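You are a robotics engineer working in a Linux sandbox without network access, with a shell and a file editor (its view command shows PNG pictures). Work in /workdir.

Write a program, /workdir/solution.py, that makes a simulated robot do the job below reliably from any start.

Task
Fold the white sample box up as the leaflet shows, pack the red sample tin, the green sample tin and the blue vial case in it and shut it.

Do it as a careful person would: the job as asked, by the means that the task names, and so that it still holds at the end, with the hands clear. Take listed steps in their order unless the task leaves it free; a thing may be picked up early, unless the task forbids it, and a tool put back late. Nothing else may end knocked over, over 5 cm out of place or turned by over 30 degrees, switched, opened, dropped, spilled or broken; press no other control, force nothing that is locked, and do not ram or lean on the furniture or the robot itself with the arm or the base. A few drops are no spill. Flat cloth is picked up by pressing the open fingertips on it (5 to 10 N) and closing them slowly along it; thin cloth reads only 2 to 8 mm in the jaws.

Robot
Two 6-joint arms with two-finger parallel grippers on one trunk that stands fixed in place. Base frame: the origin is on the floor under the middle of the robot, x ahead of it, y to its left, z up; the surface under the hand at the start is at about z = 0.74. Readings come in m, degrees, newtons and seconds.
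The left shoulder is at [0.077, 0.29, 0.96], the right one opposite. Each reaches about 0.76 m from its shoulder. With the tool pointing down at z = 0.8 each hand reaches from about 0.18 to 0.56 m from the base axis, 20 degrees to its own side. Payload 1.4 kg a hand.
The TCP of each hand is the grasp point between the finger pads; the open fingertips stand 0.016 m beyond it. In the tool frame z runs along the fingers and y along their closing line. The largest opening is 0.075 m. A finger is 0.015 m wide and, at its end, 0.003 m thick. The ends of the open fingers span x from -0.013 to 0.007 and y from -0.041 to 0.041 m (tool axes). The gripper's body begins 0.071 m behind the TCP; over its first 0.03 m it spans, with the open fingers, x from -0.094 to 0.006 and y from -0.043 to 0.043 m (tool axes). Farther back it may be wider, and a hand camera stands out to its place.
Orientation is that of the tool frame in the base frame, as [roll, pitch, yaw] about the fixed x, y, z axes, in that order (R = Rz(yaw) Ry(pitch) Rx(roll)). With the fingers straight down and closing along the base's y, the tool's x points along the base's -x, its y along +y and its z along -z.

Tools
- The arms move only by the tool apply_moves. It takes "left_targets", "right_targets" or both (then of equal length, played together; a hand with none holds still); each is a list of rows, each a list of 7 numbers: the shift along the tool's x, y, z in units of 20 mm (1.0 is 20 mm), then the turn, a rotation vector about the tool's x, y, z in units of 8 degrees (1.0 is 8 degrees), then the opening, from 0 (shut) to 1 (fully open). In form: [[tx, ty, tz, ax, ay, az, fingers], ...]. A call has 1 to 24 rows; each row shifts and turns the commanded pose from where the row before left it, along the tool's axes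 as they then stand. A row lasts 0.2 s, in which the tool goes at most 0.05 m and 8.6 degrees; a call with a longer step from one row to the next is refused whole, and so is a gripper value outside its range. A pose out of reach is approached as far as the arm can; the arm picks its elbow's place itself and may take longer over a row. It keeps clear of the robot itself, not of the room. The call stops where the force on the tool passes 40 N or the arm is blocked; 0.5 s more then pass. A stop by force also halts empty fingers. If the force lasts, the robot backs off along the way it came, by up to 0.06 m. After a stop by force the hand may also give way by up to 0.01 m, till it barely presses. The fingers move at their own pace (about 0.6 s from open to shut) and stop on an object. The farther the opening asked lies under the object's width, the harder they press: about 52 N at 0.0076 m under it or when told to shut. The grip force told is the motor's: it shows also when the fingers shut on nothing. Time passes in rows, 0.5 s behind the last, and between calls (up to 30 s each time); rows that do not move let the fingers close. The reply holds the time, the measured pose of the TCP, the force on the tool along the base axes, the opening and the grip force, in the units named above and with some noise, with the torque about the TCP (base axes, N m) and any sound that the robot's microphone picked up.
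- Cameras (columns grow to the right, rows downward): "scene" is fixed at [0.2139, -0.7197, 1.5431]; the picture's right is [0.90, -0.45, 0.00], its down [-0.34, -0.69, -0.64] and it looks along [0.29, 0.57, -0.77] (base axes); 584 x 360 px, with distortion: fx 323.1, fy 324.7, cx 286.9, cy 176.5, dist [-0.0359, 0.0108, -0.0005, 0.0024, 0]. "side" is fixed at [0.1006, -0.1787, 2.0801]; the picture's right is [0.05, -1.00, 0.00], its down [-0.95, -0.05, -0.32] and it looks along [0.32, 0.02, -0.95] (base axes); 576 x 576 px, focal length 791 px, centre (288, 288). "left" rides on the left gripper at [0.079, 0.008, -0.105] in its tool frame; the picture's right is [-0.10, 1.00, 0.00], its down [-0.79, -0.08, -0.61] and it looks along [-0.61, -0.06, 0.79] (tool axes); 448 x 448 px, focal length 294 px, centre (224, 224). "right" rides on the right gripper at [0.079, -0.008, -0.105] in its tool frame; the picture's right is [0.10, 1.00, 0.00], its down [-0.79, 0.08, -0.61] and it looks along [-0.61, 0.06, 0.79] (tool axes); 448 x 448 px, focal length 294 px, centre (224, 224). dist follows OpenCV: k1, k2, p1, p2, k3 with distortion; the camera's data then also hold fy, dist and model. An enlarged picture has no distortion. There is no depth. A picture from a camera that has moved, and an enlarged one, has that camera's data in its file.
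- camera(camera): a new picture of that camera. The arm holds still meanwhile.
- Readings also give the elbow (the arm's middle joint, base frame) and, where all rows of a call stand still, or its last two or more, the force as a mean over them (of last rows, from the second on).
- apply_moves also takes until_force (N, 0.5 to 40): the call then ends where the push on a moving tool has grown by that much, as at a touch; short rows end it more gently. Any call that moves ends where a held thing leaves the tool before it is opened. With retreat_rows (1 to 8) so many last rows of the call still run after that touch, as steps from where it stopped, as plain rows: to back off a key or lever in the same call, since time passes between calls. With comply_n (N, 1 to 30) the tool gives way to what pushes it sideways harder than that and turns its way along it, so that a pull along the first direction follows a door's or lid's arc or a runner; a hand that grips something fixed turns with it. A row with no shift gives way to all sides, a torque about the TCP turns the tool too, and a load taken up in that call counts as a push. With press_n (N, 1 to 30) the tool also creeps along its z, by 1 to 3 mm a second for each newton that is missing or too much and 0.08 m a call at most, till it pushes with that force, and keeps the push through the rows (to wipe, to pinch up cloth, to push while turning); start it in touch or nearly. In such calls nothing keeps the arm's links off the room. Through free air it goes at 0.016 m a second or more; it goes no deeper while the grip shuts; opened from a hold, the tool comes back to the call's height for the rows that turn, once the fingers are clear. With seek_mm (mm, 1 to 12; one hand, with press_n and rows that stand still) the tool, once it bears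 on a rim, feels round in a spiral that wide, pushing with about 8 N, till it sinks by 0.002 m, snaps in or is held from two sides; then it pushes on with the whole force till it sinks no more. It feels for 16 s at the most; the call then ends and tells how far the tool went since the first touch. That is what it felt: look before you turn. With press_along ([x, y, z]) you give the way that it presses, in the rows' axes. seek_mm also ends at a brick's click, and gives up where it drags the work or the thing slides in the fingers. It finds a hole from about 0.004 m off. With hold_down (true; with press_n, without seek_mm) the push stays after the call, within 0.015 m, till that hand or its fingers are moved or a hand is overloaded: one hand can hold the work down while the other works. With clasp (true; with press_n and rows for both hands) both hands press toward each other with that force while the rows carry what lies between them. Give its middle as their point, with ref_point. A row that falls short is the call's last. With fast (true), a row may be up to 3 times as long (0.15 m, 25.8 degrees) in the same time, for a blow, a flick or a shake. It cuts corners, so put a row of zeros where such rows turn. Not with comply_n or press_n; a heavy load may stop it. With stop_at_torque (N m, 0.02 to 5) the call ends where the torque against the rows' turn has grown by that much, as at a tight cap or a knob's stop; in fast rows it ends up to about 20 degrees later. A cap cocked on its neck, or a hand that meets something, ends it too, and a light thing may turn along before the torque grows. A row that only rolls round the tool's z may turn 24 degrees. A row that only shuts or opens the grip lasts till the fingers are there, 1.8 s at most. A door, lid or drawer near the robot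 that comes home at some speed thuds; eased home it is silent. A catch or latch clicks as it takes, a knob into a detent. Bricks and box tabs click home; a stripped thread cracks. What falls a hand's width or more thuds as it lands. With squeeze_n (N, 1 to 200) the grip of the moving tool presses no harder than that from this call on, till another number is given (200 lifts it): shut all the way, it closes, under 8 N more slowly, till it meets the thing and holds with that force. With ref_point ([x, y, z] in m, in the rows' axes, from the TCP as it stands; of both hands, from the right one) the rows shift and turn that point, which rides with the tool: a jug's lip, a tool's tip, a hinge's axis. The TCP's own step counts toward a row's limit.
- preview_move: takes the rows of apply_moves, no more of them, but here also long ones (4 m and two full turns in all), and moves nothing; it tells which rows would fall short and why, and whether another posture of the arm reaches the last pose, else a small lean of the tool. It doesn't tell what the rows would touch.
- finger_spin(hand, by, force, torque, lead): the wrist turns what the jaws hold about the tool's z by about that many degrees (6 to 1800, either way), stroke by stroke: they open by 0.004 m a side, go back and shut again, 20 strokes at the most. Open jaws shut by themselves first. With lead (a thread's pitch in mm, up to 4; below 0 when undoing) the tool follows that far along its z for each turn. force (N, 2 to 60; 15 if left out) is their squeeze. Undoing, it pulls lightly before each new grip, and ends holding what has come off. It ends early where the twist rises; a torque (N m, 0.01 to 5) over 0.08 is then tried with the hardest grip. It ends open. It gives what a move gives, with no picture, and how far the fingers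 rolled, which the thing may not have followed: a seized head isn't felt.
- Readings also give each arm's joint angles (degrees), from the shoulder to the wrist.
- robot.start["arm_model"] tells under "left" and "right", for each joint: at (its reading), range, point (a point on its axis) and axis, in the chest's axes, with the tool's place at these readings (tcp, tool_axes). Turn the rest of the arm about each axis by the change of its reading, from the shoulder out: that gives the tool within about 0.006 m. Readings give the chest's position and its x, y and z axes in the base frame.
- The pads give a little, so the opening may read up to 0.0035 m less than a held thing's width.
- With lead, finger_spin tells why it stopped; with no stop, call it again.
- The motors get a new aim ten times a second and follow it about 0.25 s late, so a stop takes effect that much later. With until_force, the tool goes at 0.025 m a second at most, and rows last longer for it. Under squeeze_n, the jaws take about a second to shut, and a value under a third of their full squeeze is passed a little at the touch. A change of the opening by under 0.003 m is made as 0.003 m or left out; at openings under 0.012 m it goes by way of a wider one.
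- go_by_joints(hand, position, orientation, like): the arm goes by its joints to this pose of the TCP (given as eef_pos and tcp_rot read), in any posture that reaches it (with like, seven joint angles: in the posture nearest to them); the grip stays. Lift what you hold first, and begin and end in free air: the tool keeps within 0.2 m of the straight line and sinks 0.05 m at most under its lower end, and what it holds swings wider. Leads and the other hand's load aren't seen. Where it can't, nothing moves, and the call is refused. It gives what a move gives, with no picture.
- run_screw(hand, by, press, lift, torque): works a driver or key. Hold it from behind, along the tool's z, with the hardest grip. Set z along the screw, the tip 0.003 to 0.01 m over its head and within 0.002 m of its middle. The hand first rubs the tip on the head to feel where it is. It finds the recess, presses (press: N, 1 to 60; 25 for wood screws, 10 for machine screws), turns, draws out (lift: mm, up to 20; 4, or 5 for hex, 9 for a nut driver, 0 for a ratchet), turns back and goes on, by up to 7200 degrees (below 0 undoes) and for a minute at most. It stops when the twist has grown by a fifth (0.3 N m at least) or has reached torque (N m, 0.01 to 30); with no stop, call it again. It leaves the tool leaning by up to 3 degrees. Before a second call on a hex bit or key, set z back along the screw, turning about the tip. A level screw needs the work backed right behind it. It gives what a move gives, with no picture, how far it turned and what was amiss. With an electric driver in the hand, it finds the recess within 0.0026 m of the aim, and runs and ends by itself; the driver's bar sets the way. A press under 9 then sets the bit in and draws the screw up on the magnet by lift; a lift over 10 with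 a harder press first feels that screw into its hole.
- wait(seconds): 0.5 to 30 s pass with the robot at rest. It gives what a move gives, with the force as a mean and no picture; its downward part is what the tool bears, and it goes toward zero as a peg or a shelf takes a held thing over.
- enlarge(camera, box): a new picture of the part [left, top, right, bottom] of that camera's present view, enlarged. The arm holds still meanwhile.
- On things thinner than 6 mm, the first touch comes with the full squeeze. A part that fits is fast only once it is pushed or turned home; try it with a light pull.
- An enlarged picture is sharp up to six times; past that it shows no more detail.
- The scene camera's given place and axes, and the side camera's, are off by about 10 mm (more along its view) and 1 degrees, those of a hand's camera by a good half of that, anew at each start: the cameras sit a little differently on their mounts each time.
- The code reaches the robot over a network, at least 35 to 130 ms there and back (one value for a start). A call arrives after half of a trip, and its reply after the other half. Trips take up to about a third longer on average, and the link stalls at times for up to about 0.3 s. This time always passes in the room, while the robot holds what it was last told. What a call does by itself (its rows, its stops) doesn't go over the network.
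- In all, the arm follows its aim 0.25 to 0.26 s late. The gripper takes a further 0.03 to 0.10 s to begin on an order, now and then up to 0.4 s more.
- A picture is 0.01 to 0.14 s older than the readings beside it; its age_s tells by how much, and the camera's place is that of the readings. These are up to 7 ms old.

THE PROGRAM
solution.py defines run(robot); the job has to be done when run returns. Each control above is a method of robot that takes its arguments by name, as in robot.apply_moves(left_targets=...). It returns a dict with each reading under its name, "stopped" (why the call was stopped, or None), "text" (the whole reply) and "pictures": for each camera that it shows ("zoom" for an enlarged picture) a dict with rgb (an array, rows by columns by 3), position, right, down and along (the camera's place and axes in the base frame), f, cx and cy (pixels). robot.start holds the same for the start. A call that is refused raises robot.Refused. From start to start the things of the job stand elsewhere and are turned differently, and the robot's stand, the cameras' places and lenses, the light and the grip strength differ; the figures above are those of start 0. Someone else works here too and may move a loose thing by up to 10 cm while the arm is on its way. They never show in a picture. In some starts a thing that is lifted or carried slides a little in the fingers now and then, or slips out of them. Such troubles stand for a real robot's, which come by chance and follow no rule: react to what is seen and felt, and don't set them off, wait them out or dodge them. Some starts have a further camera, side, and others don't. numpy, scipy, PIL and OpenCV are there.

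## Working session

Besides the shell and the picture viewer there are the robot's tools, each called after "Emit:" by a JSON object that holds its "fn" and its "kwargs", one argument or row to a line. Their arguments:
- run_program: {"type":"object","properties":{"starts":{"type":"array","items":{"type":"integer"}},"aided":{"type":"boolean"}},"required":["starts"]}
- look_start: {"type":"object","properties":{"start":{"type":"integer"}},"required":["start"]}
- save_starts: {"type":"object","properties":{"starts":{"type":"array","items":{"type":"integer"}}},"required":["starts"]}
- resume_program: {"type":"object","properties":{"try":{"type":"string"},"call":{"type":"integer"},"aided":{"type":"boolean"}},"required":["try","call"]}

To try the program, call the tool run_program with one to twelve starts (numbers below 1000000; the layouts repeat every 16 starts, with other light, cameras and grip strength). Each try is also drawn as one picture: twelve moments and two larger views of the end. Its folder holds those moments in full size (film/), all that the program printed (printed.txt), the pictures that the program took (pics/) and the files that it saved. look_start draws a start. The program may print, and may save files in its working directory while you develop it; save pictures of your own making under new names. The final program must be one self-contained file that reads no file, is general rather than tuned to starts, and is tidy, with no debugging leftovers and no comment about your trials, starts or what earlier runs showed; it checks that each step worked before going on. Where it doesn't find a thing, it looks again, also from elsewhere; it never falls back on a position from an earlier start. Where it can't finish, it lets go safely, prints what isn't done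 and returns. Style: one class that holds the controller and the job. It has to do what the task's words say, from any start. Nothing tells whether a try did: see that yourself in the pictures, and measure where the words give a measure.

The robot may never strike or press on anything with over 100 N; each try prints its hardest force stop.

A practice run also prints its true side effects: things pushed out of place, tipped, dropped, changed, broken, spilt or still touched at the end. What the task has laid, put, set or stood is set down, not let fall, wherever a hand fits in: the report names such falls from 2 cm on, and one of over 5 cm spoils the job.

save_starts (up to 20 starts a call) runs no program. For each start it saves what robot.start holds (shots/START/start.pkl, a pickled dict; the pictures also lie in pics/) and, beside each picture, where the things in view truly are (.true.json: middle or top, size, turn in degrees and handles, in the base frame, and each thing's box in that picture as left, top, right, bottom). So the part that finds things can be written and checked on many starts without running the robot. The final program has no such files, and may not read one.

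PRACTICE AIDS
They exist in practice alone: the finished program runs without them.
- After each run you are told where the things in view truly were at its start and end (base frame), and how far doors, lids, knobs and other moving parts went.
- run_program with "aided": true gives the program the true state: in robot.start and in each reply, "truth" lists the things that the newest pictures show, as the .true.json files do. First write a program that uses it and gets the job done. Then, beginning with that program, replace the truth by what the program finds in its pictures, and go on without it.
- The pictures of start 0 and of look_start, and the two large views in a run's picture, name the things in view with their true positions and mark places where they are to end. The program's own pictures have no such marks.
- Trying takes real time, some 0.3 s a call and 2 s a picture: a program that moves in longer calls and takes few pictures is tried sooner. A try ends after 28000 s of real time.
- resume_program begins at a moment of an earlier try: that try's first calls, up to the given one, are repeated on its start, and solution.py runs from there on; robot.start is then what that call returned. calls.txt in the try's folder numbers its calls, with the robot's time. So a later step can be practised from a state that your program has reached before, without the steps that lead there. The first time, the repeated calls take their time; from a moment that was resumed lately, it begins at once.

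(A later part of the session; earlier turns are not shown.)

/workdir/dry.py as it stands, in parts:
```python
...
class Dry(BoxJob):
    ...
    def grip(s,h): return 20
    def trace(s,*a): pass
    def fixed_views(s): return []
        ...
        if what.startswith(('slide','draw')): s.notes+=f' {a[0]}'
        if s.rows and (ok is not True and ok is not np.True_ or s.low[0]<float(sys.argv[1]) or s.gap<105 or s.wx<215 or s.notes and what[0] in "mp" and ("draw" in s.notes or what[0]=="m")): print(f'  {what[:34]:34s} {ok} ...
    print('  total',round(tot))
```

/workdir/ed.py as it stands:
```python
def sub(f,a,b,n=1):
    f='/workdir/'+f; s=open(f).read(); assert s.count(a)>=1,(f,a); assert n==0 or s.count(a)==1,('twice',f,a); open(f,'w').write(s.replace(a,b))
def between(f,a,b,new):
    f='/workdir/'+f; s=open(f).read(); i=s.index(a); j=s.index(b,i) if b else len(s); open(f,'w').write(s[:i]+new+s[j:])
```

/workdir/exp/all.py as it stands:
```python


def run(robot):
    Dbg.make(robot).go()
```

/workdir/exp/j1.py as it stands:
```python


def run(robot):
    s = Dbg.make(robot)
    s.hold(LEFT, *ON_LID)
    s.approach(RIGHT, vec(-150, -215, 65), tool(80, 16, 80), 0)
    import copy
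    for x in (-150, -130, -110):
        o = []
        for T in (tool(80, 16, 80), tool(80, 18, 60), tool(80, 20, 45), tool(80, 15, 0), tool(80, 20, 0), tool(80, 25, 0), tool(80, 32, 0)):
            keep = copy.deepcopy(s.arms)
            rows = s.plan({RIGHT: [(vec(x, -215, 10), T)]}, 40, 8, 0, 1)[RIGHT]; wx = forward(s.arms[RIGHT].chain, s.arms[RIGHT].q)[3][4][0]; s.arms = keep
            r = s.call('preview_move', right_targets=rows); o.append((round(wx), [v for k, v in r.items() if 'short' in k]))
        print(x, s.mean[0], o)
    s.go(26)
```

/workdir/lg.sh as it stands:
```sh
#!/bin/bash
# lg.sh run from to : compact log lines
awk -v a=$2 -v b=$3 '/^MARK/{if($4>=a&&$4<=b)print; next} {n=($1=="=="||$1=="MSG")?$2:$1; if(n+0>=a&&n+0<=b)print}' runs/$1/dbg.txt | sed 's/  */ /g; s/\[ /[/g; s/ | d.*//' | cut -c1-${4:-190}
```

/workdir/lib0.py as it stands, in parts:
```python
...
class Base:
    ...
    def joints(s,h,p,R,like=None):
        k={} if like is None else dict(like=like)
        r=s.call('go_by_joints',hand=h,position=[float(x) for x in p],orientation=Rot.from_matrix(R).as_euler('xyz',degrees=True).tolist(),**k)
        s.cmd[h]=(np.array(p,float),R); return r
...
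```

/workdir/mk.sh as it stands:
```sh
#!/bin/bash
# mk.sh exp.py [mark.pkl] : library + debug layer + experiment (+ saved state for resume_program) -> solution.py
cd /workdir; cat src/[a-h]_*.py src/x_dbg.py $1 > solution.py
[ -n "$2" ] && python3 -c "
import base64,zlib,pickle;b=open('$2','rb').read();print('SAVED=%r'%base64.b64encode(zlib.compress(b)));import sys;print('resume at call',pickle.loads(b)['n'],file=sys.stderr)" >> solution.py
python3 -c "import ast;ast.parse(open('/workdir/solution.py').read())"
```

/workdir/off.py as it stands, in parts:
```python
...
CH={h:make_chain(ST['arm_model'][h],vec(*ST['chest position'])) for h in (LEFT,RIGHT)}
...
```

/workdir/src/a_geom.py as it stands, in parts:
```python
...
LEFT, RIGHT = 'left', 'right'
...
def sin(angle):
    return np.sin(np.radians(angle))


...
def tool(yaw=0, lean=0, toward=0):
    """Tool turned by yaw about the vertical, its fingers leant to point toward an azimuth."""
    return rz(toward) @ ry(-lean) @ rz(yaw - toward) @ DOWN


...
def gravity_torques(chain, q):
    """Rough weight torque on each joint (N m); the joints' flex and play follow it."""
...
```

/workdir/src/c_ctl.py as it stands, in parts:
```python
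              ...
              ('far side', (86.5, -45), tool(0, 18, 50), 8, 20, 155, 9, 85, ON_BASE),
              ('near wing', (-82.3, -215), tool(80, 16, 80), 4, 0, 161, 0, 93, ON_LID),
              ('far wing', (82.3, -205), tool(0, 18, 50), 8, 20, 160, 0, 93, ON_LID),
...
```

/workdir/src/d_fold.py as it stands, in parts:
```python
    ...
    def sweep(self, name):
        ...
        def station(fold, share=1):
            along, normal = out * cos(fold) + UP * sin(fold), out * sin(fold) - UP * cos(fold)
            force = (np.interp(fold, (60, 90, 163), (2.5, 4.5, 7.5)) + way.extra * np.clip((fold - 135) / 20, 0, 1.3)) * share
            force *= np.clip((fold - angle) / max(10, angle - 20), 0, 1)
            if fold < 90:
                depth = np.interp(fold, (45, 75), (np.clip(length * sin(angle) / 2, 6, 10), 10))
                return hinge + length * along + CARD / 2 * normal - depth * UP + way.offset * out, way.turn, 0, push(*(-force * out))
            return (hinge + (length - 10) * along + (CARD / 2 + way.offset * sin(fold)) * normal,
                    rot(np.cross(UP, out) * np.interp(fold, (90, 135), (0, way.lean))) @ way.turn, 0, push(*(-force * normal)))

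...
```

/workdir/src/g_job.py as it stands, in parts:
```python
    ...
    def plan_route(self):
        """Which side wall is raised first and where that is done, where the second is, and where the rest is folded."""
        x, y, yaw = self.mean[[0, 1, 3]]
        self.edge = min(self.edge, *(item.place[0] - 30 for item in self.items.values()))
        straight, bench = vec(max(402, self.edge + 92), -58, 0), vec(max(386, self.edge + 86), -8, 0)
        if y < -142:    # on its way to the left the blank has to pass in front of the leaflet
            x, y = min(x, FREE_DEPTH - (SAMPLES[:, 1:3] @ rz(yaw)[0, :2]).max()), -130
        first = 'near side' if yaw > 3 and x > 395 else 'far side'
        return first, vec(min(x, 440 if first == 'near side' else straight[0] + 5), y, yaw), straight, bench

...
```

```bash
cd /workdir && python3 - <<'E'
from ed import *
sub('src/g_job.py',"min(x, 440 if first == 'near side' else straight[0] + 5)","min(x, straight[0] + 5)")
sub('dry.py',"def trace(s,*a): pass","def trace(s,h,t):\n        if str(t).startswith('bite') and ' 54 0' not in t: s.notes+=' '+t")
sub('dry.py',"""s.notes and what[0] in "mp" and ("draw" in s.notes or what[0]=="m")""","""'bite' in s.notes""")
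E
(python3 dry.py 0.5 0 2 4 6 7 8 > /tmp/d1 2>&1 & python3 dry.py 0.5 1 9 12 14 11 15 > /tmp/d2 2>&1; wait); cat /tmp/d1 /tmp/d2 | grep -v "total" | sed 's/  */ /g; s/gap.* wx//' | cut -c1-170; ./mk.sh exp/j1.py runs/065_start15/mark_22.pkl
```

```text
== layout 0 [ 515. -199.1] -14.0 edge 312
 break the crease of the near side True low 8 ('R3', ([-105., -35., 19.]))  314 21s bite near side 46 16 -2
 break the crease of the near wing True low 7 ('R3', ([ -98., -222., 16.]))  317 21s bite near wing 46 16 -2
 break the crease of the inner True low 9 ('L3', ([ -5., 155., 18.]))  393 24s bite inner 46 16 -2
== layout 2 [ 460.1 -202.6] -344.0 edge 312
 raise the near side True low 7 ('R3', ([-106., -35., 18.]))  276 59s bite near side 42 24 -2
 break the crease of the far side True low -1 ('R6', ([109., -45., 85.]))  339 21s
 break the crease of the near wing True low -1 ('R6', ([109., -45., 85.]))  333 22s bite near wing 46 16 -2
 break the crease of the inner True low 9 ('L3', ([ -5., 155., 18.]))  393 24s bite inner 46 16 -2
== layout 4 [ 445.6 -242.6] -337.0 edge 262
 break the crease of the near side True low 9 ('R3', ([-105., -35., 19.]))  312 21s bite near side 46 16 -2
 break the crease of the near wing True low 7 ('R3', ([ -98., -222., 16.]))  315 21s bite near wing 46 16 -2
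 break the crease of the inner True low 9 ('L3', ([ -5., 155., 18.]))  393 24s bite inner 46 16 -2
== layout 6 [ 352.9 -139.3] -336.0 edge 212
 break the crease of the near side True low 9 ('R3', ([-105., -35., 19.]))  312 21s bite near side 46 16 -2
 break the crease of the near wing True low 7 ('R3', ([ -98., -222., 16.]))  315 21s bite near wing 46 16 -2
 break the crease of the inner True low 9 ('L3', ([ -5., 155., 18.]))  394 24s bite inner 46 16 -2
== layout 7 [459.1 -33.1] -354.0 edge 312
 raise the near side True low 6 ('R3', ([-105., -35., 19.]))  267 59s bite near side 46 24 -2
 break the crease of the far side True low -1 ('R6', ([109., -45., 85.]))  339 21s
 break the crease of the near wing True low -1 ('R6', ([109., -45., 85.]))  333 22s bite near wing 46 16 -2
 break the crease of the inner True low 9 ('L3', ([ -5., 155., 18.]))  393 24s bite inner 46 16 -2
== layout 8 [507. -41.4] -331.0 edge 312
 raise the near side True low 1 ('R3', ([-107., -35., 17.]))  288 60s bite near side 38 24 -2
 break the crease of the far side True low -1 ('R6', ([109., -45., 85.]))  339 21s
 break the crease of the near wing True low -1 ('R6', ([109., -45., 85.]))  333 22s bite near wing 46 16 -2
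 break the crease of the inner True low 9 ('L3', ([ -5., 155., 18.]))  393 24s bite inner 46 16 -2
== layout 1 [412.6 -60. ] -348.0 edge 262
 raise the near side True low 6 ('R3', ([-106., -35., 18.]))  279 61s bite near side 42 24 -2
 break the crease of the far side True low 0 ('R6', ([109., -45., 85.]))  337 21s
 break the crease of the near wing True low 0 ('R6', ([109., -45., 85.]))  331 22s bite near wing 46 16 -2
 break the crease of the inner True low 9 ('L3', ([ -5., 155., 18.]))  393 24s bite inner 46 16 -2
== layout 9 [ 388.9 -339.7] -6.0 edge 212
 break the crease of the near side True low 9 ('R3', ([-105., -35., 19.]))  312 21s bite near side 46 16 -2
 break the crease of the near wing True low 7 ('R3', ([ -98., -222., 16.]))  315 21s bite near wing 46 16 -2
 break the crease of the inner True low 9 ('L3', ([ -5., 155., 18.]))  393 24s bite inner 46 16 -2
== layout 12 [ 407.5 -133. ] -27.0 edge 212
 break the crease of the near side True low 9 ('R3', ([-105., -35., 19.]))  312 21s bite near side 46 16 -2
 break the crease of the near wing True low 7 ('R3', ([ -98., -222., 16.]))  315 21s bite near wing 46 16 -2
 break the crease of the inner True low 9 ('L3', ([ -5., 155., 18.]))  393 24s bite inner 46 16 -2
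== layout 14 [448.5 -40.7] -21.0 edge 262
 break the crease of the near side True low 9 ('R3', ([-105., -35., 19.]))  312 21s bite near side 46 16 -2
 break the crease of the near wing True low 7 ('R3', ([ -98., -222., 16.]))  315 21s bite near wing 46 16 -2
 break the crease of the inner True low 9 ('L3', ([ -5., 155., 18.]))  393 24s bite inner 46 16 -2
== layout 11 [ 468.1 -181.7] -355.0 edge 262
 raise the near side True low 6 ('R3', ([-105., -35., 19.]))  275 59s bite near side 46 16 -2
 break the crease of the near wing True low 1 ('R6', ([109., -45., 85.]))  331 22s bite near wing 46 16 -2
 break the crease of the inner True low 9 ('L3', ([ -5., 155., 18.]))  393 24s bite inner 46 16 -2
== layout 15 [353. -45.2] -352.0 edge 212
 break the crease of the near side True low 9 ('R3', ([-105., -35., 19.]))  312 21s bite near side 46 16 -2
 break the crease of the near wing True low 7 ('R3', ([ -98., -222., 16.]))  315 21s bite near wing 46 16 -2
 break the crease of the inner True low 9 ('L3', ([ -5., 155., 18.]))  393 24s bite inner 46 16 -2resume at call 195
```

Emit:
{"fn": "resume_program", "kwargs": {
  "try": "065_start15",
  "call": 195,
  "aided": true
}}

```text
start 15: the program ran to its end; ended at 630 s after 125 calls; force stops 0; side effects: none; picture: runs/066_start15/film.png
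truly, at the start (base frame, m): white sample box middle [0.353, -0.045, 0.741], turned -172.0 degrees; red sample tin middle [0.588, 0.24, 0.75], turned 145.0 degrees; white sample box inside top [0.353, -0.047, 0.743], turned -172.0 degrees; green sample tin middle [0.267, 0.242, 0.75], turned -108.0 degrees; blue vial case middle [0.358, 0.295, 0.75], turned -3.0 degrees; white sample box right side middle [0.243, -0.061, 0.741], turned to 0.0 degrees (shut 90.0, open 0.0); white sample box right front ear middle [0.228, 0.045, 0.741], turned to -0.0 degrees (shut 90.0, open 0.0); white sample box front wall middle [0.338, 0.06, 0.741], turned to -0.0 degrees (shut 90.0, open 0.0); white sample box wall top middle [0.334, 0.088, 0.741], turned to -0.0 degrees (shut 90.0, open 0.0); white sample box inner wall middle [0.33, 0.115, 0.741], turned to 0.0 degrees (shut 90.0, open 0.0); white sample box right back ear middle [0.258, -0.166, 0.741], turned to 0.0 degrees (shut 90.0, open 0.0); white sample box back wall middle [0.368, -0.15, 0.741], turned to -0.0 degrees (shut 90.0, open 0.0); white sample box left side middle [0.463, -0.029, 0.741], turned to 0.0 degrees (shut 90.0, open 0.0); white sample box left front ear middle [0.447, 0.077, 0.741], turned to -0.0 degrees (shut 90.0, open 0.0); white sample box left back ear middle [0.478, -0.134, 0.741], turned to 0.0 degrees (shut 90.0, open 0.0); white sample box right lid wing middle [0.283, -0.268, 0.741], turned to 0.0 degrees (shut 90.0, open 0.0)
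truly, at the end (base frame, m): white sample box middle [0.393, -0.024, 0.741], turned 179.0 degrees; red sample tin middle [0.588, 0.24, 0.75], turned 145.0 degrees; white sample box inside top [0.393, -0.026, 0.743], turned 179.0 degrees; green sample tin middle [0.267, 0.242, 0.75], turned -108.0 degrees; blue vial case middle [0.358, 0.295, 0.75], turned -3.0 degrees; white sample box lid flap middle [0.39, -0.223, 0.917], turned to 60.4 degrees (shut 90.0, open 0.0); white sample box wall top middle [0.395, 0.054, 0.791], turned to 87.9 degrees (shut 90.0, open 0.0); white sample box lid middle [0.39, -0.187, 0.837], turned to 11.5 degrees (shut 90.0, open 0.0); white sample box inner wall middle [0.395, 0.051, 0.767], turned to 91.3 degrees (shut 90.0, open 0.0); white sample box front wall middle [0.395, 0.058, 0.766], turned to 89.4 degrees (shut 90.0, open 0.0); white sample box left front ear middle [0.452, 0.053, 0.766], turned to 89.6 degrees (shut 90.0, open 0.0); white sample box right front ear middle [0.337, 0.055, 0.766], turned to 89.6 degrees (shut 90.0, open 0.0); white sample box right lid wing middle [0.309, -0.172, 0.85], turned to 92.5 degrees (shut 90.0, open 0.0); white sample box left lid wing middle [0.471, -0.175, 0.85], turned to 95.1 degrees (shut 90.0, open 0.0); white sample box left side middle [0.48, -0.026, 0.766], turned to 89.2 degrees (shut 90.0, open 0.0); white sample box right side middle [0.307, -0.022, 0.766], turned to 89.9 degrees (shut 90.0, open 0.0)
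truly, parts that move: white sample box right side turns from 90 (shut) to 0 (open) degrees: 0 at the start, 0 to 159.2 on the way, 89.9 at the end; white sample box right front ear turns from 90 (shut) to 0 (open) degrees: -0 at the start, -72.7 to 152.5 on the way, 89.6 at the end; white sample box front wall turns from 90 (shut) to 0 (open) degrees: -0 at the start, -0.4 to 90.7 on the way, 89.4 at the end; white sample box wall top turns from 90 (shut) to 0 (open) degrees: -0 at the start, -0.4 to 88.7 on the way, 87.9 at the end; white sample box inner wall turns from 90 (shut) to 0 (open) degrees: 0 at the start, -0.1 to 132.9 on the way, 91.3 at the end; white sample box right back ear turns from 90 (shut) to 0 (open) degrees: 0 at the start, -72.7 to 159.9 on the way, 92.5 at the end; white sample box back wall turns from 90 (shut) to 0 (open) degrees: -0 at the start, -1.4 to 90.5 on the way, 42.6 at the end; white sample box left side turns from 90 (shut) to 0 (open) degrees: 0 at the start, 0 to 159.5 on the way, 89.2 at the end
-150 386.45084473967296 [(279, []), (257, []), (238, []), (230, []), (213, []), (195, []), (171, ["row 6 (row 6: the arm would meet the robot's body; short by 0.009 m and 4.0 degrees; no clear posture reaches the last pose from here; it does with the tool turned by [-7.0, 12.0, -4.0] degrees about the base axes)"])]
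-130 386.45084473967296 [(299, []), (278, []), (259, []), (252, []), (235, []), (217, []), (194, [])]
-110 386.45084473967296 [(320, []), (298, []), (280, []), (273, []), (256, []), (239, []), (216, [])]
  232 again: fold the near wing
  241 again: fold the near wing
DONE t=630 fw=95 flap=60 inner=91 lid=12 nw=92 top=88 | d [ 7.  8.2 -3.2 1.5] t0
```

```bash
cd /workdir && ./lg.sh 066_start15 220 400 | grep -v "^MARK" | sed 's/fbe=88 //; s/nbe=9. //; s/top=88//; s/inner=91 //; s/w 0.0 g .. //'
```

```text
== 223 t=443 fold the near wing fw=27 flap=25 nw=24
225 look r ok 152 - 24 dp [-0.2 0.1 -0. ] dr [0. -0. -0.1] nw=25(47, 0)
226 high r [-141.9 -215.9 12.2] e [-1.8 -0.5 -3. ] r [-0.1 0.4 -0. ] F [-3.3 0.6 0.8] fw=27 flap=25 nw=24
227 low r [-126.7 -214.9 10.2] e [1. 0.1 0.5] r [-0. 0. 0.1] F [-3.3 0.2 1.3] fw=27 flap=25 nw=24
228 leg 35 r [-118.3 -215. 16.6] e [2.1 -0. 1.6] r [0.1 -0.7 0. ] F [-2.5 1.2 -3.3] fw=27 flap=25 nw=33
229 leg 53 r [-113.6 -215. 23.7] e [-1.7 0. -0.4] r [0.1 0.4 0.2] F [-2.9 1.7 -3.7] fw=27 flap=25 nw=43
230 leg 71 r [-76.4 -209. 36.5] e [24.5 6. 6.9] r [1.1 -4.7 0.6] F [-2.8 -0.1 0.8] fw=27 flap=25 nw=25
232 look r ok 139 - 13 dp [-0. 0. 0.4] dr [-0. -0.2 -0.1] nw=26(46, 1)
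== 232 t=458 fold the near wing fw=27 flap=25 nw=25
234 look r ok 154 - 23 dp [-0.1 -0.4 -0.2] dr [-0.1 -0. 0. ] nw=26(46, 1)
235 high r [-141. -215.1 13.3] e [-1.2 0.2 -2.2] r [0.3 0.7 0.2] F [-2.7 1. 1.5] fw=27 flap=25 nw=25
236 low r [-127.4 -213.1 9.9] e [0.1 1.9 -0. ] r [0.3 0.2 0.2] F [-2.9 -0.4 1.9] fw=27 flap=25 nw=25
237 leg 36 r [-118. -213.8 16.8] e [2.2 1.2 1.6] r [0.2 -0.6 0.1] F [-2.8 1.4 -4. ] fw=27 flap=25 nw=34
238 leg 54 r [-113.9 -214.2 23. ] e [-2.3 0.8 -1.1] r [0.1 -0.1 0.3] F [-4. 1.7 -4.1] fw=27 flap=25 nw=44
239 leg 71 r [-74.2 -210.6 35.6] e [26.4 4.4 5.9] r [0.9 -4.9 0.5] F [-3.8 1.6 1.5] fw=27 flap=25 nw=25
241 look r ok 135 - 13 dp [0.4 0.6 0.2] dr [-0. -0.1 0. ] nw=12(47, 0)
== 241 t=470 fold the near wing fw=27 flap=25 nw=11
245 look r ok 85 - 30 dp [-0.4 -0.1 0.1] dr [0. 0. -0.1] nw=13(47, 0)
249 bite near wing 50 8 -2 r [-101.4 -222.2 0.1] e [3.3 0. -2. ] r [0.3 -1.2 0.7] F [-5.6 -1.6 9.9] w 38.0 g 10 fw=27 flap=25 nw=12
251 roll r [-88.8 -222.4 13. ] e [8. -0.4 -3.6] r [0.4 -2.3 0.7] F [-4.8 0.3 16.9] w 36.5 g 7 fw=27 flap=25 nw=65
253 look r ok 120 - 35 dp [13.5 1. 0.1] dr [-0. -0.2 2.4] nw=33(47, 0)
257 look l ok 97 - 2 dp [2.4 1. -0.2] dr [0.1 -0. 0.3] 
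260 look r ok 155 - 24 dp [0.4 -0.3 -0. ] dr [-0.1 -0.1 0.2] nw=33(46, 1)
261 high r [-138.6 -215.3 18. ] e [-1.1 0.1 -0.9] r [-0.2 0.5 0.3] F [-3.8 0.8 0.3] fw=27 flap=25 nw=33
262 low r [-125.7 -215.7 12.8] e [-0.5 -0.7 -0.6] r [-0. 0. 0.2] F [-3.2 1.1 0.8] fw=27 flap=25 nw=33
263 leg 43 r [-115.4 -215.4 19.6] e [1.6 -0.4 1.5] r [0.1 -0.3 -0.1] F [-1.9 1.4 -3.3] fw=27 flap=25 nw=43
264 leg 63 r [-106.9 -215.4 26.4] e [-1. -0.5 -0.9] r [-0.2 0.3 -0.1] F [-6.3 -1. 0.7] fw=27 flap=25 nw=58
265 leg 82 r [-97.7 -215.9 30.7] e [-4.6 -0.9 -0.9] r [-0.1 1.1 -0. ] F [-8.4 0.4 2.7] fw=27 flap=25 nw=72
266 leg 102 r [-77.4 -216. 32.9] e [3.8 -1. 0.3] r [-0.2 -0.8 -0. ] F [-7.6 -1. 2.1] fw=27 flap=25 nw=100
267 leg 122 r [-67.3 -215.7 29.4] e [3.7 -0.6 -0.7] r [-0.2 -0.8 -0. ] F [-8. 0.1 2.2] fw=27 flap=25 nw=118
268 leg 141 r [-59. -215.8 22.6] e [1.9 -0.8 -1.1] r [-0.2 -0.4 -0.3] F [-7.6 0.9 2.8] fw=27 flap=25 nw=139
269 leg 161 r [-54.4 -215.6 14. ] e [-0.1 -0.6 -0.1] r [-0.3 0.1 0.2] F [-3.9 -0.4 5.1] fw=27 flap=25 nw=158
270 peak r [-54. -215.3 13.5] e [0.3 -0.3 -0.6] r [-0.2 0.1 0.2] F [-5. 0.1 5. ] fw=27 flap=25 nw=159
272 look r ok 97 - 12 dp [-0.5 -0.6 0.4] dr [0.1 -0.1 0. ] nw=97(35, 6)
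== 272 t=534 fold the far wing fw=27 flap=25 nw=93
274 look r ok 57 - 3 dp [-0.2 3.6 0.9] dr [0.3 0. 0.3] fw=26(45, 0)
275 high r [145.5 -205.1 20.2] e [3.4 0.5 5.2] r [-0. -0.4 0.2] F [2.8 0.4 0.1] fw=27 flap=25 nw=93 
276 low r [128.7 -205.1 2.5] e [-2.8 -0.1 -7.5] r [-0.1 0.8 0. ] F [6.7 -0.5 -1.5] fw=26 flap=25 nw=93 
277 leg 36 r [121.5 -204.6 11.6] e [-2.6 0.4 -3.6] r [0.2 0.5 0. ] F [7.7 0.2 -2.2] fw=42 flap=25 nw=93 
278 leg 54 r [113.2 -204.8 19. ] e [-1.8 0.2 -5. ] r [0.2 0.5 -0.2] F [8.2 0. -2.9] fw=57 flap=25 nw=93 
279 leg 71 r [102.9 -206.4 26.9] e [-1.9 -1.4 -2.7] r [-0.6 0.2 -0.1] F [7.8 -0.1 -3.8] fw=69 flap=25 nw=93 
280 leg 89 r [85. -206.6 29.8] e [-7.5 -1.6 -2.3] r [-0.6 1.4 -0.1] F [8.6 -0.7 -3.2] fw=95 flap=25 nw=93 
281 leg 107 r [80.5 -205.1 36.2] e [-1.6 -1. 2.8] r [-0.2 0.1 -0. ] F [-0.7 0.9 1.1] fw=98 flap=25 nw=93 
282 leg 125 r [74.7 -204.8 32.3] e [3.1 0.2 1. ] r [-0.1 -1. 0.5] F [-1.6 0.6 1.8] fw=108 flap=25 nw=93 
283 leg 142 r [64.6 -205.4 24.8] e [3. -0.3 -0.5] r [-0. -0.6 0.3] F [6.3 1. 2.2] fw=131 flap=25 nw=93 
284 leg 160 r [55. -205.6 9.9] e [-0. -0.4 -6. ] r [0.1 0.2 0.2] F [6.6 0.8 2.5] fw=164 flap=25 nw=93 
285 peak r [55. -205.5 10.4] e [-0. -0.3 -5.5] r [0.2 0.1 0.2] F [4.6 0.6 1.8] fw=164 flap=25 nw=93 
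287 look r ok 63 - 7 dp [1.6 2.8 0.3] dr [0. -0. 0.6] fw=96(46, 1)
== 287 t=560 fold the flap fw=95 flap=25 nw=93 
289 look r ok 91 - 6 dp [0.6 1.4 0.6] dr [0.4 -0.1 0. ] flap=26(41, 1)
290 high r [0.4 -338.4 15.4] e [0.4 -0.3 -0.5] r [-0.3 -0. 0.2] F [0.1 -0.6 2.2] fw=95 flap=25 nw=93 
291 low r [-0.6 -328.1 8.9] e [-0.5 -1.1 -1. ] r [-0.2 0.2 -0.2] F [-0.2 -1.7 0.9] fw=95 flap=25 nw=93 
292 leg 36 r [-0.3 -318.3 13.3] e [-0.3 1.5 -1.7] r [0.4 0.1 -0. ] F [3.8 -3.5 -1.9] fw=95 flap=31 nw=93 
293 leg 52 r [-0.6 -313.1 20.5] e [-0.6 -0.9 -2.6] r [0.2 0.1 0.1] F [3.8 -4.6 -2.4] fw=95 flap=44 nw=93 
294 leg 68 r [-0.1 -302.6 29.1] e [-0.1 0.1 0.7] r [0.2 0.1 -0.1] F [3.8 -4.3 -2.4] fw=95 flap=62 nw=93 
295 leg 84 r [-0.4 -287.4 33.7] e [-0.3 4.6 2.4] r [0.6 0.4 0.1] F [3.3 -3.7 -1.5] fw=95 flap=85 nw=93 
296 leg 100 r [-0.2 -277.4 33.5] e [-0.2 5. 1.6] r [1.1 -0. 0. ] F [3.2 -5.2 0.6] fw=95 flap=100 nw=92 
297 leg 116 r [-0.2 -270.2 30.7] e [-0.3 3.6 0.1] r [1.2 -0.2 0.1] F [1.4 -3.1 0.8] fw=95 flap=114 nw=92 
298 peak r [-0.1 -269.7 30.5] e [-0.2 4.1 -0.1] r [1.1 -0.2 -0.3] F [0.9 -3.6 1.6] fw=95 flap=115 nw=92 
300 look r ok 83 - 9 dp [0.7 -1.5 -0. ] dr [0.1 -0.1 0.2] flap=61(27, 6)
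== 300 t=582 raise the lid fw=95 flap=65 nw=92 
304 look l ok 109 - 108 dp [-0.1 2.3 0.6] dr [-0.2 -0. -0.1] 
307 look r ok 104 - 35 dp [-0.6 1.8 1.3] dr [0.6 0.3 -0. ] flap=61(0, 0)
309 flap held r [-0.4 -290.5 15.9] e [-0.4 2. -2.2] r [0.4 0.5 -0.3] F [-0.2 -0.9 2.8] w 2.7 g 22 flap=60 
310 lifted r [1.5 -182.7 189.1] e [1.3 2. 0.9] r [0.5 0.2 0.2] F [-4.5 -2.4 -3.8] w 2.7 g 22 back=50 flap=49 lid=11 
313 look r ok 159 - 40 dp [-0.4 1.7 0.9] dr [0.4 -0. -0. ] back=17(24, 0) lid=-0(0, 0) flap=61(40, 2)
316 peak r [-2.1 -21.9 162.2] e [-2.1 -1.4 -3.1] r [-0.3 1.1 0.2] F [-0. -1.7 1.9] back=90 flap=60 lid=28 nw=92 
320 look l ok 136 - 83 dp [-0.8 0.1 0.5] dr [-0. -0. -0.2] back=43(5, 0) lid=12(0, 0)
```

```bash
cd /workdir && python3 - <<'E'
import numpy as np
np.set_printoptions(precision=2,suppress=True,linewidth=200)
D=np.loadtxt('runs/066_start15/joints.txt')
for r in D:
    if r[1]==1 and (273<=r[0]<=286 or 288<=r[0]<=292): print(int(r[0]),'q',r[2:8].round(1),'e-trim',(r[8:14]-r[26:32]),'drag',r[14:20].round(1),'strain',r[20:26].round(1))
E
```

```text
273 q [ 3.4 48.3 72.3 43.4 77.1  6.1] e-trim [ 0.01  0.27 -0.76  0.37 -0.11  0.05] drag [-1.  1.  1. -1.  1.  1.] strain [0. 0. 0. 0. 0. 0.]
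275 q [ 3.1 51.3 78.8 34.  76.8  5.5] e-trim [ 0.06 -0.12 -1.09  0.87  0.04 -0.14] drag [-0.4 -1.   1.  -1.  -0.5 -0.6] strain [0. 0. 0. 0. 0. 0.]
276 q [ 3.4 49.7 83.2 31.2 76.8  5.9] e-trim [ 0.06  0.97 -0.74  0.43  0.04 -0.1 ] drag [ 1.  -1.   1.  -1.  -0.5  1. ] strain [0. 0. 0. 0. 0. 0.]
277 q [ 3.6 47.4 86.2 30.6 77.3  6.3] e-trim [ 0.02  0.88 -0.33  0.23 -0.21 -0.1 ] drag [ 1. -1.  1.  1.  1.  1.] strain [ 0.1  0.4  0.7  3.6 -0.3  0. ]
278 q [ 3.7 44.7 88.8 30.6 77.3  6.4] e-trim [-0.01  1.34 -0.22 -0.12 -0.3   0.08] drag [ 1.  -1.   1.  -0.1  1.   1. ] strain [ 0.1  0.3  0.7  3.6 -0.3  0. ]
279 q [ 3.8 42.  92.3 29.5 77.4  6.5] e-trim [ 0.06  1.21  0.09 -0.19  0.33  0.06] drag [ 1. -1.  1. -1.  1.  1.] strain [ 0.2  0.4  0.9  4.7 -0.4  0. ]
280 q [ 3.9 39.5 96.3 28.1 77.4  6.6] e-trim [0.12 1.13 0.46 0.87 0.66 0.14] drag [ 1. -1.  1. -1.  1.  1.] strain [ 0.2  0.6  1.2  6.4 -0.6  0. ]
281 q [ 3.6 43.9 88.3 39.4 76.7  6.5] e-trim [0.06 0.63 0.43 0.97 0.66 0.1 ] drag [-1.   1.  -1.   1.  -1.   0.7] strain [ 0.3  1.1  1.5  7.  -0.1 -0.1]
282 q [ 3.4 49.6 79.7 50.3 76.2  6.2] e-trim [ 0.19  0.49  0.49  0.07  0.76 -0.25] drag [-1.  1. -1.  1. -1. -1.] strain [ 0.3  1.5  1.7  5.8  0.6 -0.2]
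283 q [ 3.3 53.  76.1 55.3 75.8  6.1] e-trim [ 0.15  0.79  0.05  0.06  0.79 -0.45] drag [-1. -1.  1. -1. -1. -1.] strain [ 0.2  1.9  1.6  3.4  1.3 -0.4]
284 q [ 3.4 52.4 79.6 52.2 75.8  6.2] e-trim [ 0.08  1.64  0.06 -0.35  0.68 -0.61] drag [-0.6 -1.   1.  -1.  -1.  -0.7] strain [ 0.1  2.1  1.4  0.5  1.8 -0.4]
285 q [ 3.4 52.4 79.6 52.2 75.8  6.2] e-trim [ 0.02  2.04  0.13 -0.78  0.56 -0.8 ] drag [-0.6 -1.   1.  -1.  -1.  -0.7] strain [ 0.1  2.1  1.4  0.5  1.8 -0.4]
286 q [ 3.4 38.4 85.7 39.8 77.4  6.2] e-trim [-0.11  0.73 -0.54  0.09 -0.1  -0.17] drag [-1. -1. -1.  1.  1. -1.] strain [0. 0. 0. 0. 0. 0.]
288 q [-16.   31.1 102.6  45.9  80.5 -14.3] e-trim [-0.15  0.55 -0.58 -0.    0.21 -0.  ] drag [-1.  1.  1. -1.  1. -1.] strain [0. 0. 0. 0. 0. 0.]
290 q [-14.9  36.8 106.5  36.3  80.4 -13.3] e-trim [ 0.12  0.07 -0.04 -0.11  0.26 -0.06] drag [ 1.   1.   1.  -1.   0.3  1. ] strain [0. 0. 0. 0. 0. 0.]
291 q [-13.2  37.1 107.6  34.5  80.3 -11.6] e-trim [-0.03  0.25 -0.09 -0.06  0.38  0.09] drag [ 1.   0.9  1.  -1.  -0.2  1. ] strain [0. 0. 0. 0. 0. 0.]
292 q [-11.9  36.  107.9  35.3  80.7 -10.2] e-trim [ 0.07  0.46  0.   -0.28 -0.05  0.09] drag [ 1.  -1.   1.   1.   0.2  1. ] strain [ 0.6  0.1  0.1  0.7 -2.5  0.6]
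```

```bash
cd /workdir && python3 - <<'E'
from ed import *
sub('src/c_ctl.py',"('near wing', (-82.3, -215), tool(80, 16, 80), 4,","('near wing', (-82.3, -215), tool(80, 20, 45), 2.5,")
sub('src/d_fold.py',"depth = np.interp(fold, (45, 75), (np.clip(length * sin(angle) / 2, 6, 10), 10))","depth = min(np.interp(fold, (65, 90), (15, 10)), max(length * sin(fold) * .47, 6))")
E
./mk.sh exp/all.py; cat > /tmp/f.py <<'E'
exec(open('/workdir/off.py').read())
np.set_printoptions(precision=2,suppress=True,linewidth=200)
for run in sys.argv[1:]:
  D=np.loadtxt(f'runs/{run}/joints.txt')
  for h in (0,1):
    d=D[(D[:,1]==h)&(np.abs(D[:,20:26]).sum(1)==0)]; c=CH[(LEFT,RIGHT)[h]]
    T=np.array([gravity_torques(c,r[2:8]) for r in d]); E=d[:,8:14]-d[:,26:32]; G=d[:,14:20]
    print(run,h,len(d))
    for j in range(6):
        k=np.abs(G[:,j])>.95; t=np.abs(T[k,j])-np.abs(T[k,j]).mean(); A=np.c_[np.ones(k.sum()),t,G[k,j],G[k,j]*t]; y=E[k,j]; w=np.ones(len(y))
        for _ in range(8):
            x=np.linalg.solve(A.T@(A*w[:,None])+1e-2*np.eye(4),A.T@(w*y)); r=y-A@x; w=1/(1+(r/.25)**2)
        print('  ',j,k.sum(),'T',np.abs(T[k,j]).mean().round(1),t.std().round(2),'bias,bias/T,drag,drag/T',x,'mad',np.median(np.abs(y)).round(2),'->',np.median(np.abs(r)).round(2))
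E
python3 /tmp/f.py 066_start15
```

```text
066_start15 0 8
   0 8 T 0.0 0.0 bias,bias/T,drag,drag/T [-0.11  0.    0.19  0.  ] mad 0.17 -> 0.06
   1 8 T 10.2 2.11 bias,bias/T,drag,drag/T [-0.71  0.02  0.23  0.12] mad 0.66 -> 0.16
   2 8 T 5.1 0.3 bias,bias/T,drag,drag/T [ 0.53  0.17  0.15 -0.69] mad 0.61 -> 0.08
   3 8 T 0.6 0.24 bias,bias/T,drag,drag/T [-0.51  0.08 -0.45 -1.47] mad 0.51 -> 0.04
   4 8 T 0.2 0.08 bias,bias/T,drag,drag/T [-0.05  1.96  0.01  0.33] mad 0.13 -> 0.09
   5 8 T 0.0 0.0 bias,bias/T,drag,drag/T [-0.03 -0.08  0.17  0.06] mad 0.23 -> 0.17
066_start15 1 35
   0 34 T 0.0 0.0 bias,bias/T,drag,drag/T [-0.05  0.   -0.01  0.  ] mad 0.11 -> 0.1
   1 34 T 6.3 2.73 bias,bias/T,drag,drag/T [ 0.4   0.03  0.15 -0.1 ] mad 0.42 -> 0.15
   2 35 T 4.1 0.6 bias,bias/T,drag,drag/T [-0.22 -0.17  0.05 -0.08] mad 0.23 -> 0.16
   3 35 T 0.3 0.14 bias,bias/T,drag,drag/T [ 0.02  0.71 -0.08 -0.12] mad 0.18 -> 0.15
   4 29 T 0.1 0.1 bias,bias/T,drag,drag/T [-0.09 -0.24 -0.08 -0.76] mad 0.16 -> 0.07
   5 34 T 0.0 0.0 bias,bias/T,drag,drag/T [-0.1   0.72 -0.04 -0.04] mad 0.17 -> 0.13
```

Emit:
{"fn": "run_program", "kwargs": {
  "starts": [8,0,13],
  "aided": true
}}

```text
start 8: the program ran to its end; ended at 52 s after 48 calls; force stops 0; side effects: none; picture: runs/067_start8/film.png
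truly, at the start (base frame, m): white sample box middle [0.507, -0.041, 0.741], turned -151.0 degrees; red sample tin middle [0.384, 0.182, 0.75], turned 111.0 degrees; white sample box inside top [0.508, -0.043, 0.743], turned -151.0 degrees; green sample tin middle [0.413, 0.282, 0.75], turned 154.0 degrees; blue vial case middle [0.551, 0.266, 0.75], turned -39.0 degrees; white sample box right front ear middle [0.358, -0.002, 0.741], turned to -0.0 degrees (shut 90.0, open 0.0); white sample box inner wall middle [0.428, 0.099, 0.741], turned to 0.0 degrees (shut 90.0, open 0.0); white sample box right side middle [0.41, -0.096, 0.741], turned to 0.0 degrees (shut 90.0, open 0.0); white sample box wall top middle [0.441, 0.076, 0.741], turned to -0.0 degrees (shut 90.0, open 0.0); white sample box front wall middle [0.455, 0.051, 0.741], turned to -0.0 degrees (shut 90.0, open 0.0); white sample box left front ear middle [0.551, 0.107, 0.741], turned to -0.0 degrees (shut 90.0, open 0.0); white sample box right back ear middle [0.462, -0.188, 0.741], turned to 0.0 degrees (shut 90.0, open 0.0); white sample box back wall middle [0.559, -0.134, 0.741], turned to -0.0 degrees (shut 90.0, open 0.0); white sample box left side middle [0.604, 0.013, 0.741], turned to 0.0 degrees (shut 90.0, open 0.0); white sample box right lid wing middle [0.522, -0.274, 0.741], turned to 0.0 degrees (shut 90.0, open 0.0); white sample box lid middle [0.608, -0.222, 0.741], turned to 0.0 degrees (shut 90.0, open 0.0)
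truly, at the end (base frame, m): white sample box middle [0.507, -0.041, 0.741], turned -151.0 degrees; red sample tin middle [0.384, 0.182, 0.75], turned 111.0 degrees; white sample box inside top [0.508, -0.043, 0.743], turned -151.0 degrees; green sample tin middle [0.413, 0.282, 0.75], turned 154.0 degrees; blue vial case middle [0.551, 0.266, 0.75], turned -39.0 degrees; white sample box inner wall middle [0.428, 0.099, 0.741], turned to 0.0 degrees (shut 90.0, open 0.0); white sample box right front ear middle [0.358, -0.002, 0.741], turned to -0.0 degrees (shut 90.0, open 0.0); white sample box right back ear middle [0.462, -0.188, 0.741], turned to 0.0 degrees (shut 90.0, open 0.0); white sample box wall top middle [0.441, 0.076, 0.741], turned to -0.0 degrees (shut 90.0, open 0.0); white sample box right lid wing middle [0.522, -0.274, 0.741], turned to 0.0 degrees (shut 90.0, open 0.0); white sample box front wall middle [0.455, 0.051, 0.741], turned to -0.0 degrees (shut 90.0, open 0.0); white sample box right side middle [0.41, -0.096, 0.741], turned to 0.0 degrees (shut 90.0, open 0.0); white sample box left front ear middle [0.551, 0.107, 0.741], turned to -0.0 degrees (shut 90.0, open 0.0); white sample box lid middle [0.608, -0.222, 0.741], turned to 0.0 degrees (shut 90.0, open 0.0); white sample box back wall middle [0.559, -0.134, 0.741], turned to -0.0 degrees (shut 90.0, open 0.0); white sample box lid flap middle [0.656, -0.306, 0.741], turned to 0.0 degrees (shut 90.0, open 0.0)
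truly, parts that move: white sample box right front ear turns from 90 (shut) to 0 (open) degrees: -0 at the start, -0 to -0 on the way, -0 at the end; white sample box inner wall turns from 90 (shut) to 0 (open) degrees: 0 at the start, 0 to 0 on the way, 0 at the end; white sample box right side turns from 90 (shut) to 0 (open) degrees: 0 at the start, 0 to 0 on the way, 0 at the end; white sample box wall top turns from 90 (shut) to 0 (open) degrees: -0 at the start, -0 to -0 on the way, -0 at the end; white sample box front wall turns from 90 (shut) to 0 (open) degrees: -0 at the start, -0 to -0 on the way, -0 at the end; white sample box left front ear turns from 90 (shut) to 0 (open) degrees: -0 at the start, -0 to -0 on the way, -0 at the end; white sample box right back ear turns from 90 (shut) to 0 (open) degrees: 0 at the start, 0 to 0 on the way, 0 at the end; white sample box back wall turns from 90 (shut) to 0 (open) degrees: -0 at the start, -0 to -0 on the way, -0 at the end
  12 find the items MISHAP a pose is out of reach
  18 again: find the items
  20 find the items MISHAP a pose is out of reach
  26 again: find the items
  28 find the items MISHAP a pose is out of reach
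  34 again: find the items
  36 find the items MISHAP a pose is out of reach
FAILED 42 0 could not find the items: a pose is out of reach  | d [-6.2 5.4 -0.6 2.2] t0

start 0: the program ran to its end; ended at 268 s after 156 calls; force stops 0; side effects: shipper on the floor; picture: runs/067_start0/film.png
truly, at the start (base frame, m): white sample box middle [0.515, -0.199, 0.741], turned 166.0 degrees; red sample tin middle [0.554, 0.121, 0.75], turned 42.0 degrees; white sample box inside top [0.515, -0.201, 0.743], turned 166.0 degrees; green sample tin middle [0.47, 0.084, 0.75], turned 9.0 degrees; blue vial case middle [0.654, 0.147, 0.75], turned -45.0 degrees; white sample box right side middle [0.407, -0.172, 0.741], turned to 0.0 degrees (shut 90.0, open 0.0); white sample box right front ear middle [0.434, -0.068, 0.741], turned to -0.0 degrees (shut 90.0, open 0.0); white sample box right back ear middle [0.382, -0.274, 0.741], turned to 0.0 degrees (shut 90.0, open 0.0); white sample box front wall middle [0.541, -0.096, 0.741], turned to -0.0 degrees (shut 90.0, open 0.0); white sample box wall top middle [0.548, -0.069, 0.741], turned to -0.0 degrees (shut 90.0, open 0.0); white sample box inner wall middle [0.555, -0.042, 0.741], turned to 0.0 degrees (shut 90.0, open 0.0); white sample box back wall middle [0.489, -0.302, 0.741], turned to -0.0 degrees (shut 90.0, open 0.0); white sample box right lid wing middle [0.366, -0.378, 0.741], turned to 0.0 degrees (shut 90.0, open 0.0); white sample box lid middle [0.464, -0.4, 0.741], turned to 0.0 degrees (shut 90.0, open 0.0); white sample box left side middle [0.623, -0.226, 0.741], turned to 0.0 degrees (shut 90.0, open 0.0); white sample box left front ear middle [0.649, -0.122, 0.741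], turned to -0.0 degrees (shut 90.0, open 0.0)
truly, at the end (base frame, m): white sample box middle [0.391, -0.185, 0.018], turned -91.0 degrees; red sample tin middle [0.548, 0.24, 0.75], turned 19.0 degrees; white sample box inside top [0.393, -0.185, 0.019], turned -91.0 degrees; green sample tin middle [0.356, 0.254, 0.75], turned 8.0 degrees; blue vial case middle [0.654, 0.147, 0.75], turned -45.0 degrees
truly, parts that move: white sample box right side turns from 90 (shut) to 0 (open) degrees: 0 at the start, -0.3 to 48 on the way, 21 at the end; white sample box right front ear turns from 90 (shut) to 0 (open) degrees: -0 at the start, -0 to 1 on the way, 0.8 at the end; white sample box right back ear turns from 90 (shut) to 0 (open) degrees: 0 at the start, 0 to 0.4 on the way, 0.2 at the end; white sample box front wall turns from 90 (shut) to 0 (open) degrees: -0 at the start, -0 to 1.1 on the way, 0.1 at the end; white sample box wall top turns from 90 (shut) to 0 (open) degrees: -0 at the start, -0.1 to -0 on the way, -0 at the end; white sample box inner wall turns from 90 (shut) to 0 (open) degrees: 0 at the start, -0.1 to 0 on the way, -0 at the end; white sample box back wall turns from 90 (shut) to 0 (open) degrees: -0 at the start, -1.3 to 0.2 on the way, -0 at the end; white sample box right lid wing turns from 90 (shut) to 0 (open) degrees: 0 at the start, -1.6 to 0 on the way, -0.8 at the end
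  81 again: raise the far side
  119 break the crease of the near wing MISHAP the box is not where it was
  125 again: break the crease of the near wing
  127 break the crease of the near wing MISHAP the box is not where it was
  133 again: break the crease of the near wing
  135 break the crease of the near wing MISHAP the box is not where it was
  141 again: break the crease of the near wing
  144 break the crease of the near wing MISHAP the box is not where it was
FAILED 150 10 could not break the crease of the near wing: the box is not where it was  | d [ -2.5 -130.2 -723.8  88.2] t7

start 13: the program ran to its end; ended at 354 s after 196 calls; force stops 0; side effects: none; picture: runs/067_start13/film.png
truly, at the start (base frame, m): white sample box middle [0.433, -0.218, 0.741], turned 150.0 degrees; red sample tin middle [0.355, 0.218, 0.75], turned 8.0 degrees; white sample box inside top [0.432, -0.22, 0.743], turned 150.0 degrees; green sample tin middle [0.409, 0.101, 0.75], turned -138.0 degrees; blue vial case middle [0.497, 0.069, 0.75], turned -94.0 degrees; white sample box right side middle [0.337, -0.162, 0.741], turned to 0.0 degrees (shut 90.0, open 0.0); white sample box right back ear middle [0.284, -0.254, 0.741], turned to 0.0 degrees (shut 90.0, open 0.0); white sample box back wall middle [0.38, -0.31, 0.741], turned to -0.0 degrees (shut 90.0, open 0.0); white sample box right front ear middle [0.391, -0.069, 0.741], turned to -0.0 degrees (shut 90.0, open 0.0); white sample box front wall middle [0.487, -0.126, 0.741], turned to -0.0 degrees (shut 90.0, open 0.0); white sample box right lid wing middle [0.24, -0.349, 0.741], turned to 0.0 degrees (shut 90.0, open 0.0); white sample box wall top middle [0.501, -0.102, 0.741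], turned to -0.0 degrees (shut 90.0, open 0.0); white sample box lid middle [0.329, -0.397, 0.741], turned to 0.0 degrees (shut 90.0, open 0.0); white sample box left side middle [0.529, -0.274, 0.741], turned to 0.0 degrees (shut 90.0, open 0.0); white sample box left back ear middle [0.476, -0.365, 0.741], turned to 0.0 degrees (shut 90.0, open 0.0); white sample box inner wall middle [0.514, -0.078, 0.741], turned to 0.0 degrees (shut 90.0, open 0.0)
truly, at the end (base frame, m): white sample box middle [0.367, -0.064, 0.742], turned 174.0 degrees; red sample tin middle [0.28, 0.254, 0.75], turned 9.0 degrees; white sample box inside top [0.367, -0.066, 0.743], turned 174.0 degrees; green sample tin middle [0.349, 0.254, 0.75], turned -138.0 degrees; blue vial case middle [0.431, 0.25, 0.75], turned -179.0 degrees; white sample box right lid wing middle [0.243, -0.262, 0.742], turned to 0.4 degrees (shut 90.0, open 0.0); white sample box right back ear middle [0.246, -0.157, 0.751], turned to 0.4 degrees (shut 90.0, open 0.0); white sample box lid middle [0.344, -0.27, 0.741], turned to 0.1 degrees (shut 90.0, open 0.0); white sample box lid flap middle [0.333, -0.366, 0.742], turned to 0.3 degrees (shut 90.0, open 0.0); white sample box back wall middle [0.355, -0.17, 0.742], turned to -0.1 degrees (shut 90.0, open 0.0); white sample box left lid wing middle [0.444, -0.285, 0.742], turned to 0.1 degrees (shut 90.0, open 0.0); white sample box right side middle [0.258, -0.052, 0.75], turned to 21.1 degrees (shut 90.0, open 0.0); white sample box left back ear middle [0.461, -0.174, 0.765], turned to -42.7 degrees (shut 90.0, open 0.0); white sample box inner wall middle [0.385, 0.096, 0.742], turned to -0.1 degrees (shut 90.0, open 0.0); white sample box right front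 ear middle [0.27, 0.055, 0.75], turned to 0.3 degrees (shut 90.0, open 0.0); white sample box left side middle [0.454, -0.074, 0.766], turned to 88.1 degrees (shut 90.0, open 0.0)
truly, parts that move: white sample box right side turns from 90 (shut) to 0 (open) degrees: 0 at the start, 0 to 47.7 on the way, 21.1 at the end; white sample box right back ear turns from 90 (shut) to 0 (open) degrees: 0 at the start, 0 to 0.5 on the way, 0.4 at the end; white sample box back wall turns from 90 (shut) to 0 (open) degrees: -0 at the start, -0.5 to 0.2 on the way, -0.1 at the end; white sample box right front ear turns from 90 (shut) to 0 (open) degrees: -0 at the start, -0 to 0.4 on the way, 0.3 at the end; white sample box front wall turns from 90 (shut) to 0 (open) degrees: -0 at the start, -0 to 0.6 on the way, 0.2 at the end; white sample box right lid wing turns from 90 (shut) to 0 (open) degrees: 0 at the start, -0.2 to 0.4 on the way, 0.4 at the end; white sample box wall top turns from 90 (shut) to 0 (open) degrees: -0 at the start, -0.1 to -0 on the way, -0 at the end; white sample box lid turns from 90 (shut) to 0 (open) degrees: 0 at the start, -0.3 to 0.1 on the way, 0.1 at the end
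  91 again: raise the far side
  142 break the crease of the near wing MISHAP a move was cut short (right hand out of reach, approached as far as the arm can: row 12 (row 12: the arm would meet the robot's body; short by 
  148 again: break the crease of the near wing
  165 break the crease of the near wing MISHAP a move was cut short (stopped in row 3 (right hand): the arm was blocked (hand on something outside); the commanded pose is now the measured on
  171 again: break the crease of the near wing
  174 break the crease of the near wing MISHAP a move was cut short (right hand out of reach, approached as far as the arm can: row 13 (row 13: the arm would meet the robot's body; short by 
  180 again: break the crease of the near wing
  184 break the crease of the near wing MISHAP a move was cut short (right hand out of reach, approached as far as the arm can: row 12 (row 12: the arm would meet the robot's body; short by 
FAILED 190 10 could not break the crease of the near wing: a move was cut short (right hand out of reach, approached as far as the arm can: row 12 (row 12: the arm would meet the robot's body; short by 0.004 m and 1.0 degrees)) fbe=-43 ns=21 | d [-5.2 -2. -0.4 0.6] t0
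```

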